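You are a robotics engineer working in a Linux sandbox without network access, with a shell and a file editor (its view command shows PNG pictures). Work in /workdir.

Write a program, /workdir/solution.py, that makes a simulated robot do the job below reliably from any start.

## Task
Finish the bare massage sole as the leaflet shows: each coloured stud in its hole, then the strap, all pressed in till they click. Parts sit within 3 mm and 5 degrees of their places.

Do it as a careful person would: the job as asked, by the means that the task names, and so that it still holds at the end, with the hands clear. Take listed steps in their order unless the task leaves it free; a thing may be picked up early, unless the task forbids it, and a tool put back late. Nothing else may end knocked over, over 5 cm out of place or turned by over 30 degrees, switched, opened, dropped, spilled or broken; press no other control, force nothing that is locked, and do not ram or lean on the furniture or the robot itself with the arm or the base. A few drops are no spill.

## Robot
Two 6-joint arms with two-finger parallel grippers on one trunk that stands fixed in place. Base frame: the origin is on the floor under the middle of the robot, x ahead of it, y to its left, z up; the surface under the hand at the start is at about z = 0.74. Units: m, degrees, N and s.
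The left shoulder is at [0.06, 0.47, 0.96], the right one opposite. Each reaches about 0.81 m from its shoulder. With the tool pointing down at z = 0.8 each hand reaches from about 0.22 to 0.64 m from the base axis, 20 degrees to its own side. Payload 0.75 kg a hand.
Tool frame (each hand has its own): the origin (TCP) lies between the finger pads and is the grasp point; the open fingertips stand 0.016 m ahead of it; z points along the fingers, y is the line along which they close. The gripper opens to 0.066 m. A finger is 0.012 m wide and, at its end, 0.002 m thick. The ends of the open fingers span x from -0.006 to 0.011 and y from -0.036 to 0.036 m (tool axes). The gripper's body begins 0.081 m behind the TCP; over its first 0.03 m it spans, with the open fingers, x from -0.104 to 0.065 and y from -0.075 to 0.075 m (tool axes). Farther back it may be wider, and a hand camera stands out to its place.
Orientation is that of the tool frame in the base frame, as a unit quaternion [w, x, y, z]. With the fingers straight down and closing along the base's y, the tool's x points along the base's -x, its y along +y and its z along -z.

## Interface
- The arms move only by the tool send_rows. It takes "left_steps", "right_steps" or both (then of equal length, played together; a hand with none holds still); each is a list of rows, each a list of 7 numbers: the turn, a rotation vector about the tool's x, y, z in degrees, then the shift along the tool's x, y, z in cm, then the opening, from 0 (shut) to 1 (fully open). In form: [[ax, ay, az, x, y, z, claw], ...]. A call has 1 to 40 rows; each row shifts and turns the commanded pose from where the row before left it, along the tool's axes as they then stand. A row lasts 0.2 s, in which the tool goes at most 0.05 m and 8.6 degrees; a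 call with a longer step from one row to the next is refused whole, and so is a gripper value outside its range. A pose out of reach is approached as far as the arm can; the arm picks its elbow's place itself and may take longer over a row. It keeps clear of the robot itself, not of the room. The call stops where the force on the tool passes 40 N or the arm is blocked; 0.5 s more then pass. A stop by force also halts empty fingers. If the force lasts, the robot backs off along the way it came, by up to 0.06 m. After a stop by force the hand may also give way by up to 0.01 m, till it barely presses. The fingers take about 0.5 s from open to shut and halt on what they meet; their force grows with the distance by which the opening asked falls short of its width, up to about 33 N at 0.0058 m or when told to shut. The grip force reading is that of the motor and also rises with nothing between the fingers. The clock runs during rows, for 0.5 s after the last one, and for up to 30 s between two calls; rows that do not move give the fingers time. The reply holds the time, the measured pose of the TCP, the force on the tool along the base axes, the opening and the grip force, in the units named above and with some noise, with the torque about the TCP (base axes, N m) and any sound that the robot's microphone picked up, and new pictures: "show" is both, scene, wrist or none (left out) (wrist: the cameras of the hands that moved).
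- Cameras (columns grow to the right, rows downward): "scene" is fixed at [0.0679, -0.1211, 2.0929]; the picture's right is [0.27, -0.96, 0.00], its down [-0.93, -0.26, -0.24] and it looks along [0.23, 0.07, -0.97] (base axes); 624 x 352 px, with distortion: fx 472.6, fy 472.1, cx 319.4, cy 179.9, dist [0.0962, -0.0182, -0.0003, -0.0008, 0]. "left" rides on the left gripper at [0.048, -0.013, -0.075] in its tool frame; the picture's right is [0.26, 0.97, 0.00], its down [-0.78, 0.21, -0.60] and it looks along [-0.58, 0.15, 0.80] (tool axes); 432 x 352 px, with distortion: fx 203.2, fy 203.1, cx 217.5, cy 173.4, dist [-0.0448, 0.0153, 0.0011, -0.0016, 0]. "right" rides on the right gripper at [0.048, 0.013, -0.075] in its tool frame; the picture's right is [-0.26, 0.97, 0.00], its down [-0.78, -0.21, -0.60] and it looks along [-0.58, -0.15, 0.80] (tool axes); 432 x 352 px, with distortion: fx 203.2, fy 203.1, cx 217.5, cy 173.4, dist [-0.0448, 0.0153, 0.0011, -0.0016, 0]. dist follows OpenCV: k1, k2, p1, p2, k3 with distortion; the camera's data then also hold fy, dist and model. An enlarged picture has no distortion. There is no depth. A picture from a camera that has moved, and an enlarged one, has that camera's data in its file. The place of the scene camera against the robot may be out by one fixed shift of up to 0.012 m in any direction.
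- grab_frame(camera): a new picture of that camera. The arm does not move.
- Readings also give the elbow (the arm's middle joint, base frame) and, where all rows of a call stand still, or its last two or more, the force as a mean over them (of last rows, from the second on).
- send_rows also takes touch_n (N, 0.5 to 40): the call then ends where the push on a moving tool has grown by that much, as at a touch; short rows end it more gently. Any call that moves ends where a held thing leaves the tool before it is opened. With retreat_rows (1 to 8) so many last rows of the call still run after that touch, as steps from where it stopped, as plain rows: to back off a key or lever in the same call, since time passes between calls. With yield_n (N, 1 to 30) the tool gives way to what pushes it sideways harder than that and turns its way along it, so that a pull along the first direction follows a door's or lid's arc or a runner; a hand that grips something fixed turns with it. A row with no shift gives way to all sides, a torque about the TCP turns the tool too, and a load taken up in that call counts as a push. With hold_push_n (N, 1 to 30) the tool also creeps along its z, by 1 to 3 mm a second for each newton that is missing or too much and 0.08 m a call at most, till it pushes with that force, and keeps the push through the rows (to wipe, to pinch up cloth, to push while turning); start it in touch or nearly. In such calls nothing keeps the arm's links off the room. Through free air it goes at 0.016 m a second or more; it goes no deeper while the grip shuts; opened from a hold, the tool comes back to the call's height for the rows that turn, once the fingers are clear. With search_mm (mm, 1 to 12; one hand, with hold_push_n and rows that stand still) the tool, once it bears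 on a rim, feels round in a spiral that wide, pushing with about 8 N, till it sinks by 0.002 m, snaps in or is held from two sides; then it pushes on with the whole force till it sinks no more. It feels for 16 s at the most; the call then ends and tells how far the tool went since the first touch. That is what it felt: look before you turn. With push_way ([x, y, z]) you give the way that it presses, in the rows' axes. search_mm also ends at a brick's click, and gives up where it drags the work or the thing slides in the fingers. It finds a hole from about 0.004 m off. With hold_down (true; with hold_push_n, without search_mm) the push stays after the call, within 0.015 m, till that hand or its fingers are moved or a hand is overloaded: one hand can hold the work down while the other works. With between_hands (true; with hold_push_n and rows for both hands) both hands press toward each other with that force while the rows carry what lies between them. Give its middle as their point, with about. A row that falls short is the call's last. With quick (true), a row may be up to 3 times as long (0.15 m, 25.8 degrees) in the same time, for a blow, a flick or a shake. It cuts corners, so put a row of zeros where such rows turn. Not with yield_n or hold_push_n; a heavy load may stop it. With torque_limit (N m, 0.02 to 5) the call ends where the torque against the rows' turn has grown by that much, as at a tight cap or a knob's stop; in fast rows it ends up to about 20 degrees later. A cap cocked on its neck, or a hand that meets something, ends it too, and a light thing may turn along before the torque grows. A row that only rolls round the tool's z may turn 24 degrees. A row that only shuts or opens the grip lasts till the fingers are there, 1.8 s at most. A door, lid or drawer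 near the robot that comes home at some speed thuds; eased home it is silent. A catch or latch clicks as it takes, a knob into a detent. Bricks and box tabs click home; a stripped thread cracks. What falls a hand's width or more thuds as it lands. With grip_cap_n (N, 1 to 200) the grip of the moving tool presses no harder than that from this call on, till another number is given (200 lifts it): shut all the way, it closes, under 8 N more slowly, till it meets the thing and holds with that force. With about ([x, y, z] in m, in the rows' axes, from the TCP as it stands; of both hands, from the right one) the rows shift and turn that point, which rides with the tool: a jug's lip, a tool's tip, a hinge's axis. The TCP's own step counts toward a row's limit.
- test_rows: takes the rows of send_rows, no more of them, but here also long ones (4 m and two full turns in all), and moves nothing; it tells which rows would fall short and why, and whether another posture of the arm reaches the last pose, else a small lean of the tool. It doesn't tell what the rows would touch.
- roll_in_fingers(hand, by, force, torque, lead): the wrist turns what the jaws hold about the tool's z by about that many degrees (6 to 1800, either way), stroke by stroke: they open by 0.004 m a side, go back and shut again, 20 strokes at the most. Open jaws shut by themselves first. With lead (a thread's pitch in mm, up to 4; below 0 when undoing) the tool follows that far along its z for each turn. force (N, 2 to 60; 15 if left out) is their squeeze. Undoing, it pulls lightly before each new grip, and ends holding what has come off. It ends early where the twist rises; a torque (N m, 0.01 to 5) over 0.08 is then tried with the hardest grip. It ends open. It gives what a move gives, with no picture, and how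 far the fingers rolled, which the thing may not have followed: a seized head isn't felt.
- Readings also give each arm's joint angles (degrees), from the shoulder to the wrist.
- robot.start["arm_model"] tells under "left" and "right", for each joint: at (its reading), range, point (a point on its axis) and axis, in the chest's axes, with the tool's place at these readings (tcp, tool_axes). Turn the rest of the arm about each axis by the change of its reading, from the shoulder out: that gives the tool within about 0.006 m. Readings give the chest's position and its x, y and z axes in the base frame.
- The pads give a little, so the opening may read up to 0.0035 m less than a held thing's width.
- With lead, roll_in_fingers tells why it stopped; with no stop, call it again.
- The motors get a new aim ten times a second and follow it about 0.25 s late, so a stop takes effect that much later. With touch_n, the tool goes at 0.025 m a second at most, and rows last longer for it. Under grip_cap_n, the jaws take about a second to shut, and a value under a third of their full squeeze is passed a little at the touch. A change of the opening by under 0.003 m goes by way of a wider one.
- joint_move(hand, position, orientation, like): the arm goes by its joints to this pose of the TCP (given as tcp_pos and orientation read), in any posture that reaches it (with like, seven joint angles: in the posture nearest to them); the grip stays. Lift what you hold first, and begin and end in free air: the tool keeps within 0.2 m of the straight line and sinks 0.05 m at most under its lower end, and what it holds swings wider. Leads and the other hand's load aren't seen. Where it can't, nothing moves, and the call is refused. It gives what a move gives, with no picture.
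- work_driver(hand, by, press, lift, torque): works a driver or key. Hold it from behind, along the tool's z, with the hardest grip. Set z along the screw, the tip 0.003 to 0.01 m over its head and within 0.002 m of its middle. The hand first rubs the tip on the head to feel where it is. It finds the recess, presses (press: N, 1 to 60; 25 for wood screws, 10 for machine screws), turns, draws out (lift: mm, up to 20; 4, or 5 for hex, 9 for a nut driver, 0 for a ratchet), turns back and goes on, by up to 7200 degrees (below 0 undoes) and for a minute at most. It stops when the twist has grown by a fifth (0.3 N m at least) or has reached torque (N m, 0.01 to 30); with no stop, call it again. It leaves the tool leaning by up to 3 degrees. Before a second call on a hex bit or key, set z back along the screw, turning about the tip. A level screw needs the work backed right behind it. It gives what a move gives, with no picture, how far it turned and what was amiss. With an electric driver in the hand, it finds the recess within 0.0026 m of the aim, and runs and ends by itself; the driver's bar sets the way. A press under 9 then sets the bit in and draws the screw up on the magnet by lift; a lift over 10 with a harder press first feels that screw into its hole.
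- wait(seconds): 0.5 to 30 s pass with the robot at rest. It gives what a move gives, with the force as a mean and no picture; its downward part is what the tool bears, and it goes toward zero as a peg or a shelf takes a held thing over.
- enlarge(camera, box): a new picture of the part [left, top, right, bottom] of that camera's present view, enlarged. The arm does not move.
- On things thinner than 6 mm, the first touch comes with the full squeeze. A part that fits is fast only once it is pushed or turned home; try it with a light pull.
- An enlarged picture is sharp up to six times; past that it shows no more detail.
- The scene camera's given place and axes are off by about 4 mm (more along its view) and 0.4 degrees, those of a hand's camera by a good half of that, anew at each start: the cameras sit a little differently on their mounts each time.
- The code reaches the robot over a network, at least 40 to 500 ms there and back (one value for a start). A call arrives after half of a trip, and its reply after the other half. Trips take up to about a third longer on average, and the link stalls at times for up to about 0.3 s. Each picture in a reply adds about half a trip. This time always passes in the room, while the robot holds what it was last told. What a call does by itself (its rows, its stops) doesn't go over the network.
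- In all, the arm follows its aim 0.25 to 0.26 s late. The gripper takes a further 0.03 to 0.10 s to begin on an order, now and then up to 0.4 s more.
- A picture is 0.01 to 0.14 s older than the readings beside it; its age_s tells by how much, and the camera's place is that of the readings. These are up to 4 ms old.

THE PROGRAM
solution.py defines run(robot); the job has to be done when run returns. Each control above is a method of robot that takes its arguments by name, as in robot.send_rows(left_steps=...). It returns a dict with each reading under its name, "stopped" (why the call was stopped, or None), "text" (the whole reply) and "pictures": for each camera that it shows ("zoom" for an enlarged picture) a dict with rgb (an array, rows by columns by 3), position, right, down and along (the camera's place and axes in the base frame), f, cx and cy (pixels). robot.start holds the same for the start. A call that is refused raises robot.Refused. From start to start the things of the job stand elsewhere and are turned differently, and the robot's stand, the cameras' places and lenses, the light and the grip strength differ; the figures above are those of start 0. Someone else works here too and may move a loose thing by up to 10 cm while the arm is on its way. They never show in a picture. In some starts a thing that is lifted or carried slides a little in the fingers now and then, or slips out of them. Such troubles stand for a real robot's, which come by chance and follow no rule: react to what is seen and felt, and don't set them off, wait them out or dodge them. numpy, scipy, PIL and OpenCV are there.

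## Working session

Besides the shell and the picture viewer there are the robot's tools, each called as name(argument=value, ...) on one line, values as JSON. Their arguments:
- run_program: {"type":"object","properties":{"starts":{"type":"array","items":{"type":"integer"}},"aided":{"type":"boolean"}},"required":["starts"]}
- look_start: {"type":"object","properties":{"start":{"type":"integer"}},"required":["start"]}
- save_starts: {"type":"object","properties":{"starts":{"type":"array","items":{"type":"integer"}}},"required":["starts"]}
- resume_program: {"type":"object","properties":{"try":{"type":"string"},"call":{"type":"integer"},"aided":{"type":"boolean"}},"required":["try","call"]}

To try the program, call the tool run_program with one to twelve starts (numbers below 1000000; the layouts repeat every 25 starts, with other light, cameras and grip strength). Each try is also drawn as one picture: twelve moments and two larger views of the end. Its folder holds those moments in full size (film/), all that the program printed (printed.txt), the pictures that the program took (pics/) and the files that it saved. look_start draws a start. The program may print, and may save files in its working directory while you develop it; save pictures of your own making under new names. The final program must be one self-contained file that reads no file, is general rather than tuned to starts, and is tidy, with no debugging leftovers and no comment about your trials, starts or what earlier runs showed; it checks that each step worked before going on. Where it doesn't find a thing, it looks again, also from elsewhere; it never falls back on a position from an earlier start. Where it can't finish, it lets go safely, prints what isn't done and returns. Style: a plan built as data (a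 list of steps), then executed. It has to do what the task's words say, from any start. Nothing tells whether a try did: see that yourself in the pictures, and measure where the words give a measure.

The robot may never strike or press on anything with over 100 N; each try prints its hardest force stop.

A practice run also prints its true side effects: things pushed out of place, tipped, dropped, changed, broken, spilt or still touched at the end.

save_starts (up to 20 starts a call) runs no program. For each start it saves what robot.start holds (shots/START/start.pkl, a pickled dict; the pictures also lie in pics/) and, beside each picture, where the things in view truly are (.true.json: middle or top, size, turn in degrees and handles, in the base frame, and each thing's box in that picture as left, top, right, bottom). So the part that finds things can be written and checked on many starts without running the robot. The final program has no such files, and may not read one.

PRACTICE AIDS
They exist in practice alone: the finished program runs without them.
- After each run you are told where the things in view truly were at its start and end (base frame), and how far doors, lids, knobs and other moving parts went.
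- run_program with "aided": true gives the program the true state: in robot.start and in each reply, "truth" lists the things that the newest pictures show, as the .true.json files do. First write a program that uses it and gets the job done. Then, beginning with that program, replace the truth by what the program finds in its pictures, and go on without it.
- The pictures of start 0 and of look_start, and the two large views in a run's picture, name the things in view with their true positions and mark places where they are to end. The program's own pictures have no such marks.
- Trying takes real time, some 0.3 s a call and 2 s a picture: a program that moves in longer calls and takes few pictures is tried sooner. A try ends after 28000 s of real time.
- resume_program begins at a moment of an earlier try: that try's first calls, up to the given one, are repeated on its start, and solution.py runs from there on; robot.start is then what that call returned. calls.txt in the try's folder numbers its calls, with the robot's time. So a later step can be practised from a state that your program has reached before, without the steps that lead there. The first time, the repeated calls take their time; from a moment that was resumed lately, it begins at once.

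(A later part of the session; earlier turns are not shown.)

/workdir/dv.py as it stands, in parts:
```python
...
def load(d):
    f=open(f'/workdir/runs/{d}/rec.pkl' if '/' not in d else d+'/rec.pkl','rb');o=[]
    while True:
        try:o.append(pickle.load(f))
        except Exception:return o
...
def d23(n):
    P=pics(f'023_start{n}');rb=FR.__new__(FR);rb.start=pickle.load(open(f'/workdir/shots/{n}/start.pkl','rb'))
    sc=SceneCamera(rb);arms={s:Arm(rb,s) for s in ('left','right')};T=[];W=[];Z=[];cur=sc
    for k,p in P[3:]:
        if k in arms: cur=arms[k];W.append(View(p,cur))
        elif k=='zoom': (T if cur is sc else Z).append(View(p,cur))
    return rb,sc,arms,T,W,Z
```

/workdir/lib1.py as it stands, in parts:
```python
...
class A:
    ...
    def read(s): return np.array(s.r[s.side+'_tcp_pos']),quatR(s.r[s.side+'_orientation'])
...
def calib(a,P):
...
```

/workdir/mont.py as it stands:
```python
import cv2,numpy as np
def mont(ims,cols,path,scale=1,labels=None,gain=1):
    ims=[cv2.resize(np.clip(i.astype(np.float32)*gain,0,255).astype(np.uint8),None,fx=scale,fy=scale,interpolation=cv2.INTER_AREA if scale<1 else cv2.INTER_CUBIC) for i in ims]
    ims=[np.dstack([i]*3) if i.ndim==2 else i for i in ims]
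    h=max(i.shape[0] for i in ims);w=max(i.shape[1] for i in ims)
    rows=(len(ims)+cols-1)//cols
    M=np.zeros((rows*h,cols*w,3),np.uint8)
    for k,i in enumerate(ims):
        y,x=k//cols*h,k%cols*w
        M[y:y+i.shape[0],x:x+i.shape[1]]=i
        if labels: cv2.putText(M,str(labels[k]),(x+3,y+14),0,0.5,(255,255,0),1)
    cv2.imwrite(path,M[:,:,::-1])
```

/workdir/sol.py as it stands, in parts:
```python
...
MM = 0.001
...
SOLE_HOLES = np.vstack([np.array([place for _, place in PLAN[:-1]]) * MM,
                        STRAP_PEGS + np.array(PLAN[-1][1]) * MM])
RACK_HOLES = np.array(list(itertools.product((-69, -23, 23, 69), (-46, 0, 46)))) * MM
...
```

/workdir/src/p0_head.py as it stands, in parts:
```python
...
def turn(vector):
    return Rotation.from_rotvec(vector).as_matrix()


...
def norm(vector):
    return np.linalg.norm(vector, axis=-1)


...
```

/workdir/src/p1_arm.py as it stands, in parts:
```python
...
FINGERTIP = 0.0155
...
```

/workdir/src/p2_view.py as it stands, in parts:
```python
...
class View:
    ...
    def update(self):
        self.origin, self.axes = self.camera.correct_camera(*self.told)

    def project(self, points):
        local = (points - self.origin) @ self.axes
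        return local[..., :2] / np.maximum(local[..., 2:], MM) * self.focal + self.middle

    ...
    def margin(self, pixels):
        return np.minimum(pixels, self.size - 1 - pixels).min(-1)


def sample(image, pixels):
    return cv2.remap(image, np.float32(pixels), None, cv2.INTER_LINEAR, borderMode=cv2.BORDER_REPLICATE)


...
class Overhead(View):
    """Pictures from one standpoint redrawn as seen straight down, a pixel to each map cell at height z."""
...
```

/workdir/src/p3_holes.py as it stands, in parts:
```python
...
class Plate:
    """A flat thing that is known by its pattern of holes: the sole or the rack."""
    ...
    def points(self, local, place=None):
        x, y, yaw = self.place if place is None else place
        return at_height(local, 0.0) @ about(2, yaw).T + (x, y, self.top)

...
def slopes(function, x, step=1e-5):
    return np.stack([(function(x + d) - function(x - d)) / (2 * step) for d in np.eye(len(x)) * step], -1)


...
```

View /workdir/v/a.png

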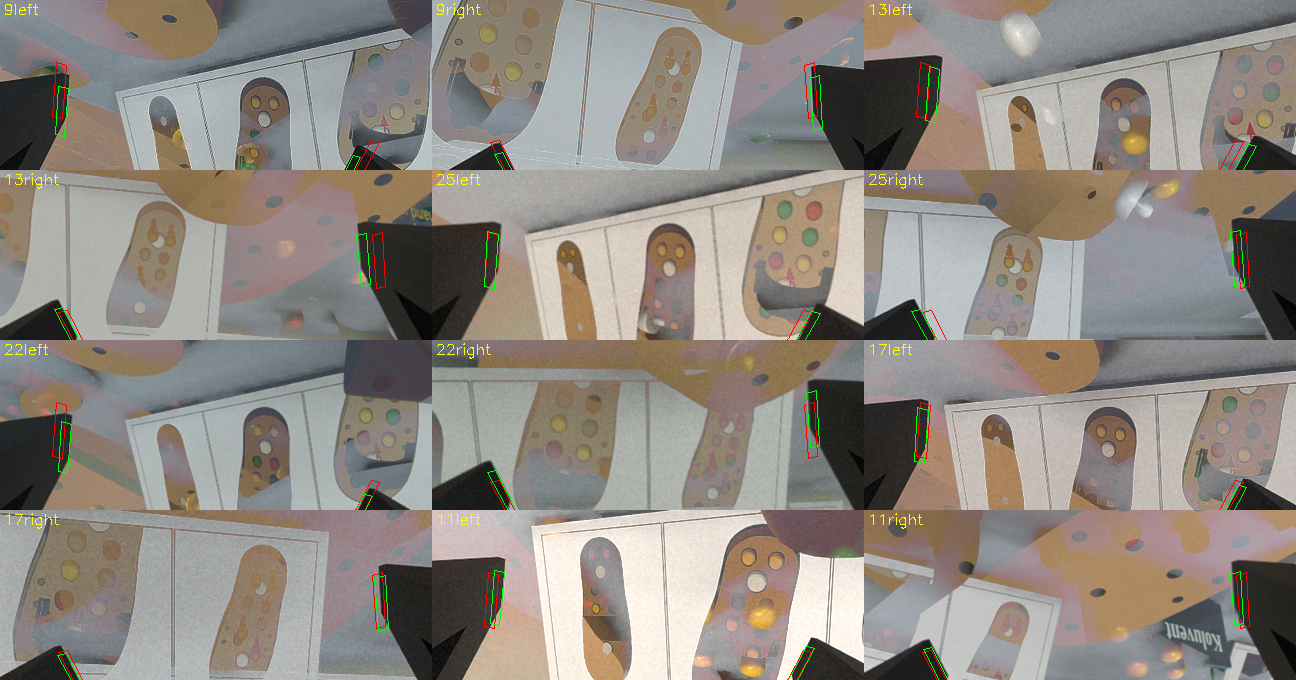

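```bash
cd /workdir && cat > b4.py <<'EOF'
from dv import *
C=pickle.load(open('c23.pkl','rb'));D=[]
for n in (9,13,25,22,17,11):
    rb,sc,arms,T,W,Z=d23(n)
    for a in arms.values():
      for S in (Z,W):
        zs=[v for v in S if v.camera is a];im=np.max([v.rgb for v in zs],0);v=zs[0];e=C[n][3][a.side]
        v.origin=a.lens+e[9:12];v.axes=turn([*e[12:],0])@a.lens_axes
        g=cv2.GaussianBlur(im.mean(2),(0,0),.7);th=cv2.threshold(g.astype('u1'),0,1,cv2.THRESH_OTSU)[0]
        D.append((v,im,g<th,f'{n}{a.side}'))
def finger(x,s):
    return np.array([(xx,s*(33+yy),z) for z,xa,xb,ya,yb in ((16,*x[:4]),(-10,*x[4:8])) for xx in (xa,xb) for yy in (ya,yb)])*MM
obs=[]
x0=np.array([-8,4,0,2,-12,13,0,10.])
for v,im,m,_ in D[::2]:
    c=np.vstack([k[:,0] for k in cv2.findContours(m.astype('u1'),0,1)[0] if len(k)>150]).astype(float);c=c[v.margin(c)>3]
    obs.append([c[norm(c-v.project(np.array([-.002,s*.033,.016])))<50][::3] for s in (-1,1)])
def res(x,k,d=np.zeros(3)):
    v=D[2*k][0];return np.array([cv2.pointPolygonTest(h,tuple(p),True)-.5 for s,c in zip((-1,1),obs[k]) for h in [cv2.convexHull(v.project(finger(x,s)+d*MM).astype('f4'))] for p in c])
f=lambda x:np.concatenate([res(x,k) for k in range(12)])
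x=least_squares(f,x0,jac=lambda x:slopes(f,x,.02),loss='soft_l1').x;print(x)
for k in range(12):
    g=lambda d:res(x,k,d);r=least_squares(g,np.zeros(3),jac=lambda d:slopes(g,d,.02),loss='cauchy');print(D[2*k][3],r.x,np.median(abs(r.fun)).round(2))
o=[]
for v,im,m,_ in [D[k] for k in (5,7,4,6)]:
    im=cv2.resize(np.clip(im*1.5,0,255).astype('u1'),None,fx=1.5,fy=1.5)
    for s in (-1,1):
        F=finger(x,s);F=np.vstack([F,F[:4]+(F[4:]-F[:4])*66/26])
        cv2.polylines(im,[np.int32(cv2.convexHull(v.project(F).astype('f4'))*1.5+.75)],True,(0,255,0))
    o.append(im)
mont(o,2,'v/a.png')
EOF
python3 b4.py
```

```text
[-2.2  8.4 -0.   1.7 -8.3 11.9  1.6 12.4]
9left [ 0.6 -0.1  0.8] 0.36
9right [0.  0.4 0. ] 0.52
13left [0.1 0.3 0.1] 0.3
13right [ 0.3  0.4 -0.7] 0.38
25left [-0.2  0.4  0.5] 0.61
25right [ 0.6  0.2 -0.7] 0.36
22left [-0.1  0.1 -0.3] 0.36
22right [ 0.4  0.2 -0.5] 0.29
17left [-0.2  0.1 -0.3] 0.3
17right [ 0.6  0.5 -1.6] 0.33
11left [ 0.2 -0.   0. ] 0.73
11right [-0.   0.4  0. ] 1.67
```

View /workdir/v/a.png

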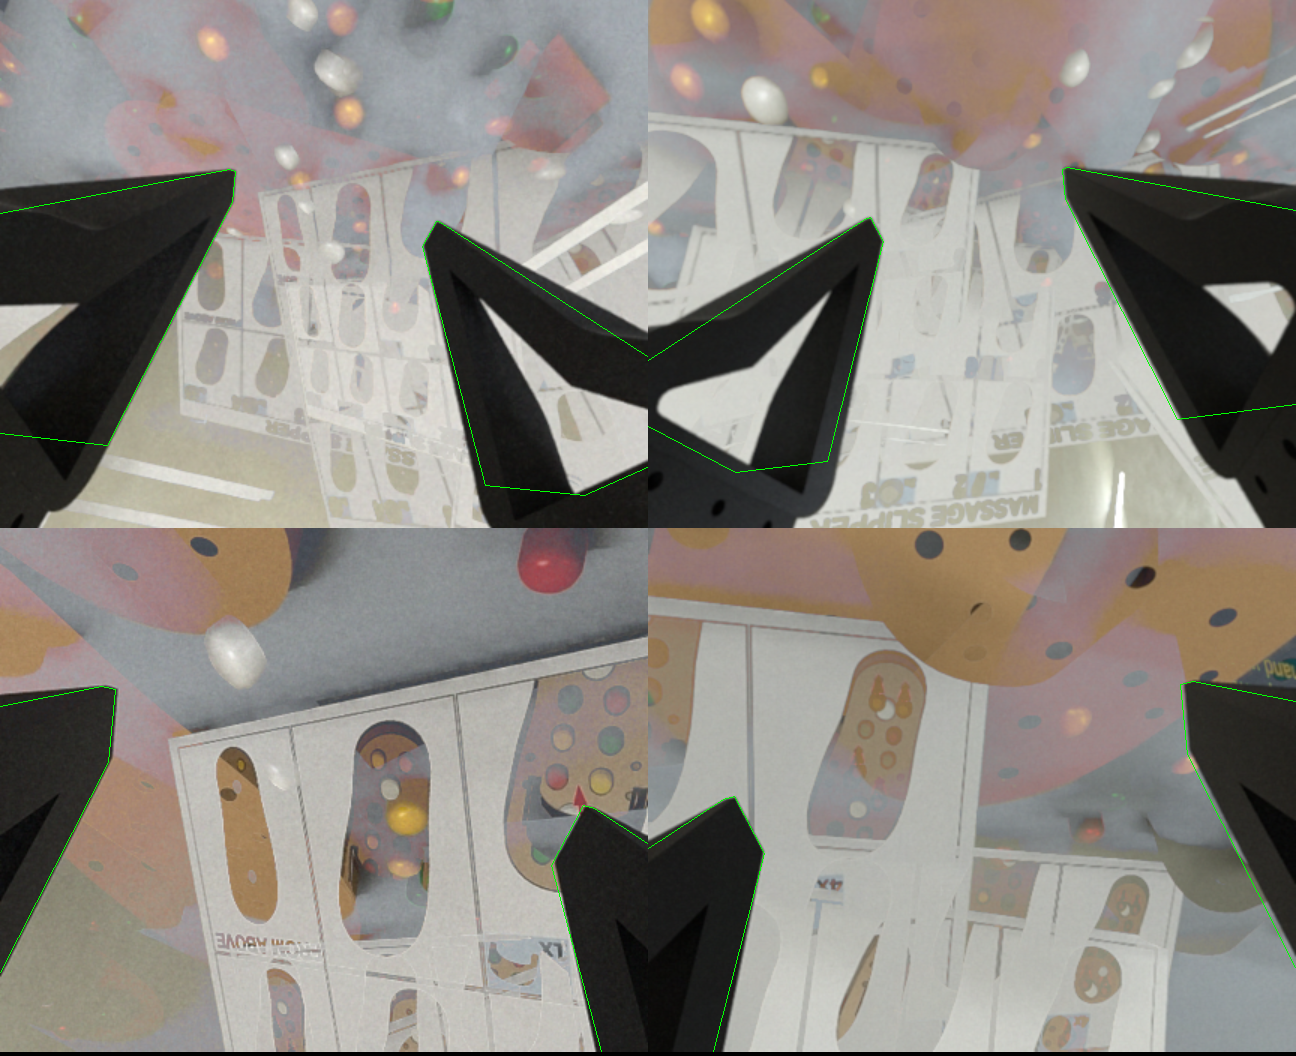

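```bash
cd /workdir
cat > b5.py <<'EOF'
from dv import *
C=pickle.load(open('c23.pkl','rb'));O=[];O2=[]
for n in (9,13,25,22,17,11):
    rb,sc,arms,T,W,Z=d23(n);sc.errors=C[n][2]
    for v in T:v.update()
    sole,rack=Plate(SOLE_HOLES,None,.764),Plate(RACK_HOLES,None,.754);sole.place,rack.place=C[n][:2]
    top=Overhead(T,.757)
    if n in (22,17,11):
        g=np.moveaxis(np.mgrid[-150:151,-80:81],0,-1)*MM
        for p,o in ((sole,O),(rack,O2)): o.append(sample(top.rgb,top.project(p.points(g))))
    tb=np.median(top.rgb[top.covered],0);print(n,tb,end=' ')
    seen={}
    for c in ('scene','left','right'):
        for t in json.load(open(f'shots/{n}/pics/000_{c}.true.json'))['things']: seen[(t['name'],tuple(t['centre']))]=t
    off=sole.place[:2]-[k for k in seen if 'sole' in k[0]][0][1][:2];S={}
    for nm,c in seen:
        if not any(w in nm for w in ('stud','strap','sole','support')): continue
        p=np.array(c)+(*off,.03 if 'strap' in nm else .005);px=top.project(p)
        v=np.median(sample(top.rgb,px+np.moveaxis(np.indices((9,9))-4,0,-1)).reshape(-1,3),0);S.setdefault(nm,[]).append(v)
    S['rack']=[np.median(sample(top.rgb,top.project(rack.points([0,0]))+np.moveaxis(np.indices((9,9))-4,0,-1)).reshape(-1,3),0)]
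    for nm in sorted(S):
        v=np.median(S[nm],0)/tb;h,s,val=cv2.cvtColor(np.float32([[v]]),cv2.COLOR_RGB2HSV)[0,0];print(f'{nm[:5]} {h:.0f},{s:.2f},{val:.2f}',end=' | ')
    print()
for im in O:
    m=ndimage.binary_fill_holes((im[...,0]>im[...,2]*1.3)&(im[...,0]>.88*im[150,80,0]));l,_=ndimage.label(m);m=l==l[150,80]
    r=np.flatnonzero(m.any(1));print(r[0]-150,r[-1]-150,[(u,int(np.flatnonzero(m[u+150])[0]-80),int(np.flatnonzero(m[u+150])[-1]-80)) for u in (-133,-125,-110,-90,-70,-40,-20,0,20,40,60,80,100,115,130)])
for im in O2:
    print(np.flatnonzero(im[:,100].sum(1)<1.3*im[150,80].sum())[[0,-1]]-150,np.flatnonzero(im[150].sum(1)<1.3*im[150,80].sum())[[0,-1]]-80)
EOF
python3 b5.py
```

```text
9 [86.6 87.  76.7] bare  27,0.34,1.28 | green 147,0.52,1.00 | rack 225,0.28,0.72 | red s 356,0.64,1.30 | shelf 27,0.42,0.12 | slipp 15,0.39,0.64 | white 234,0.12,1.88 | yello 46,0.71,1.55 | 
13 [90.2 89.6 80.1] bare  28,0.35,1.24 | green 143,0.54,0.87 | rack 225,0.25,0.78 | red s 359,0.69,1.09 | shelf 18,0.27,1.06 | slipp 8,0.27,0.66 | white 238,0.08,1.59 | yello 46,0.74,1.40 | 
25 [89.  91.6 83.1] bare  27,0.35,1.25 | green 145,0.55,0.87 | rack 225,0.24,0.81 | red s 357,0.69,1.15 | shelf 18,0.26,1.11 | slipp 9,0.29,0.65 | white 238,0.09,1.64 | yello 46,0.72,1.34 | 
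22 [81.1 81.3 74.8] bare  32,0.38,1.29 | green 142,0.53,0.99 | rack 218,0.25,0.68 | red s 359,0.66,1.20 | shelf 30,0.44,0.98 | slipp 20,0.41,0.63 | white 220,0.07,1.74 | yello 47,0.69,1.39 | 
17 [78.8 78.1 68.4] bare  26,0.33,1.33 | green 150,0.55,1.03 | rack 225,0.30,0.80 | red s 356,0.68,1.34 | shelf 26,0.40,1.13 | slipp 12,0.38,0.66 | white 232,0.14,2.01 | yello 46,0.72,1.61 | 
11 [87.  88.1 72.1] bare  21,0.28,1.31 | green 152,0.54,0.99 | rack 226,0.33,0.85 | red s 355,0.67,1.26 | shelf 21,0.35,1.03 | slipp 8,0.32,0.65 | white 236,0.18,1.95 | yello 46,0.70,1.59 | 
-135 139 [(-133, -14, 13), (-125, -29, 29), (-110, -40, 41), (-90, -44, 46), (-70, -44, 46), (-40, -45, 48), (-20, -47, 50), (0, -50, 53), (20, -52, 54), (40, -54, 55), (60, -55, 55), (80, -56, 52), (100, -53, 47), (115, -47, 39), (130, -34, 24)]
-135 138 [(-133, -13, 14), (-125, -28, 29), (-110, -40, 41), (-90, -44, 46), (-70, -44, 47), (-40, -45, 48), (-20, -47, 50), (0, -50, 53), (20, -52, 55), (40, -54, 55), (60, -55, 55), (80, -56, 53), (100, -53, 47), (115, -47, 39), (130, -34, 24)]
-135 139 [(-133, -13, 14), (-125, -28, 29), (-110, -40, 41), (-90, -44, 46), (-70, -44, 47), (-40, -45, 48), (-20, -47, 50), (0, -50, 53), (20, -53, 54), (40, -54, 55), (60, -55, 55), (80, -56, 53), (100, -54, 47), (115, -47, 39), (130, -34, 23)]
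[-96 150] [-80  69]
[-135   93] [-74  74]
[-94 102] [-73  76]
```

```bash
cd /workdir && python3 - <<'EOF'
s=open('b5.py').read()
s=s.replace("tb=np.median(top.rgb[top.covered],0)","g=np.moveaxis(np.mgrid[-130:131:3,-110:111:3],0,-1);tb=np.median(sample(top.rgb,top.project(rack.points(g*MM)))[(abs(g)>(105,82)).any(2)],0)")
s=s[:s.index('for im in O:')]+'''
for im in O2:
    g=im.mean(2);a=np.median(g[:,30:130],1);b=np.median(g[80:220],0);print(a[52:63].round(),a[238:249].round(),b[5:16].round(),b[145:156].round())
'''
open('b5.py','w').write(s)
EOF
python3 b5.py
```

```text
9 [88.3 92.7 96.1] bare  31,0.46,1.26 | green 133,0.50,0.93 | rack 216,0.12,0.57 | red s 2,0.68,1.27 | shelf 30,0.53,0.12 | slipp 21,0.50,0.63 | white 36,0.08,1.63 | yello 44,0.76,1.52 | 
13 [90.7 92.6 94.2] bare  32,0.45,1.24 | green 133,0.52,0.84 | rack 218,0.12,0.66 | red s 2,0.72,1.08 | shelf 26,0.38,1.06 | slipp 19,0.37,0.65 | white 40,0.07,1.46 | yello 44,0.78,1.40 | 
25 [90.3 94.7 97.3] bare  31,0.43,1.24 | green 136,0.54,0.84 | rack 216,0.13,0.69 | red s 1,0.70,1.13 | shelf 27,0.36,1.10 | slipp 19,0.39,0.64 | white 41,0.05,1.48 | yello 45,0.76,1.32 | 
22 [81.3 86.7 87.3] bare  31,0.47,1.28 | green 133,0.50,0.93 | rack 216,0.12,0.58 | red s 2,0.69,1.20 | shelf 29,0.52,0.98 | slipp 22,0.49,0.62 | white 32,0.08,1.61 | yello 44,0.74,1.39 | 
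17 [85.5 89.5 93.8] bare  31,0.47,1.22 | green 135,0.52,0.90 | rack 217,0.12,0.58 | red s 1,0.71,1.24 | shelf 30,0.52,1.04 | slipp 20,0.51,0.61 | white 35,0.08,1.59 | yello 44,0.78,1.48 | 
11 [ 92.4  98.7 101.7] bare  30,0.46,1.23 | green 133,0.51,0.88 | rack 213,0.12,0.61 | red s 2,0.71,1.19 | shelf 28,0.51,0.97 | slipp 21,0.49,0.62 | white 31,0.08,1.50 | yello 44,0.77,1.50 | 
[63. 63. 56. 37. 29. 36. 47. 48. 47. 47. 47.] [46. 46. 46. 46. 47. 54. 62. 66. 69. 72. 75.] [52. 51. 43. 29. 25. 34. 44. 47. 47. 47. 47.] [46. 46. 46. 45. 51. 65. 72. 74. 75. 77. 79.]
[68. 70. 55. 30. 28. 35. 51. 51. 50. 50. 50.] [48. 48. 48. 47. 47. 59. 73. 73. 76. 79. 81.] [65. 64. 63. 62. 62. 53. 47. 49. 49. 49. 49.] [48. 48. 48. 48. 47. 51. 56. 58. 61. 68. 73.]
[86. 83. 82. 82. 65. 53. 58. 60. 59. 60. 60.] [50. 50. 50. 50. 49. 41. 36. 42. 58. 67. 71.] [76. 74. 73. 72. 71. 62. 54. 54. 54. 55. 55.] [55. 55. 55. 56. 55. 45. 36. 46. 58. 61. 65.]
```

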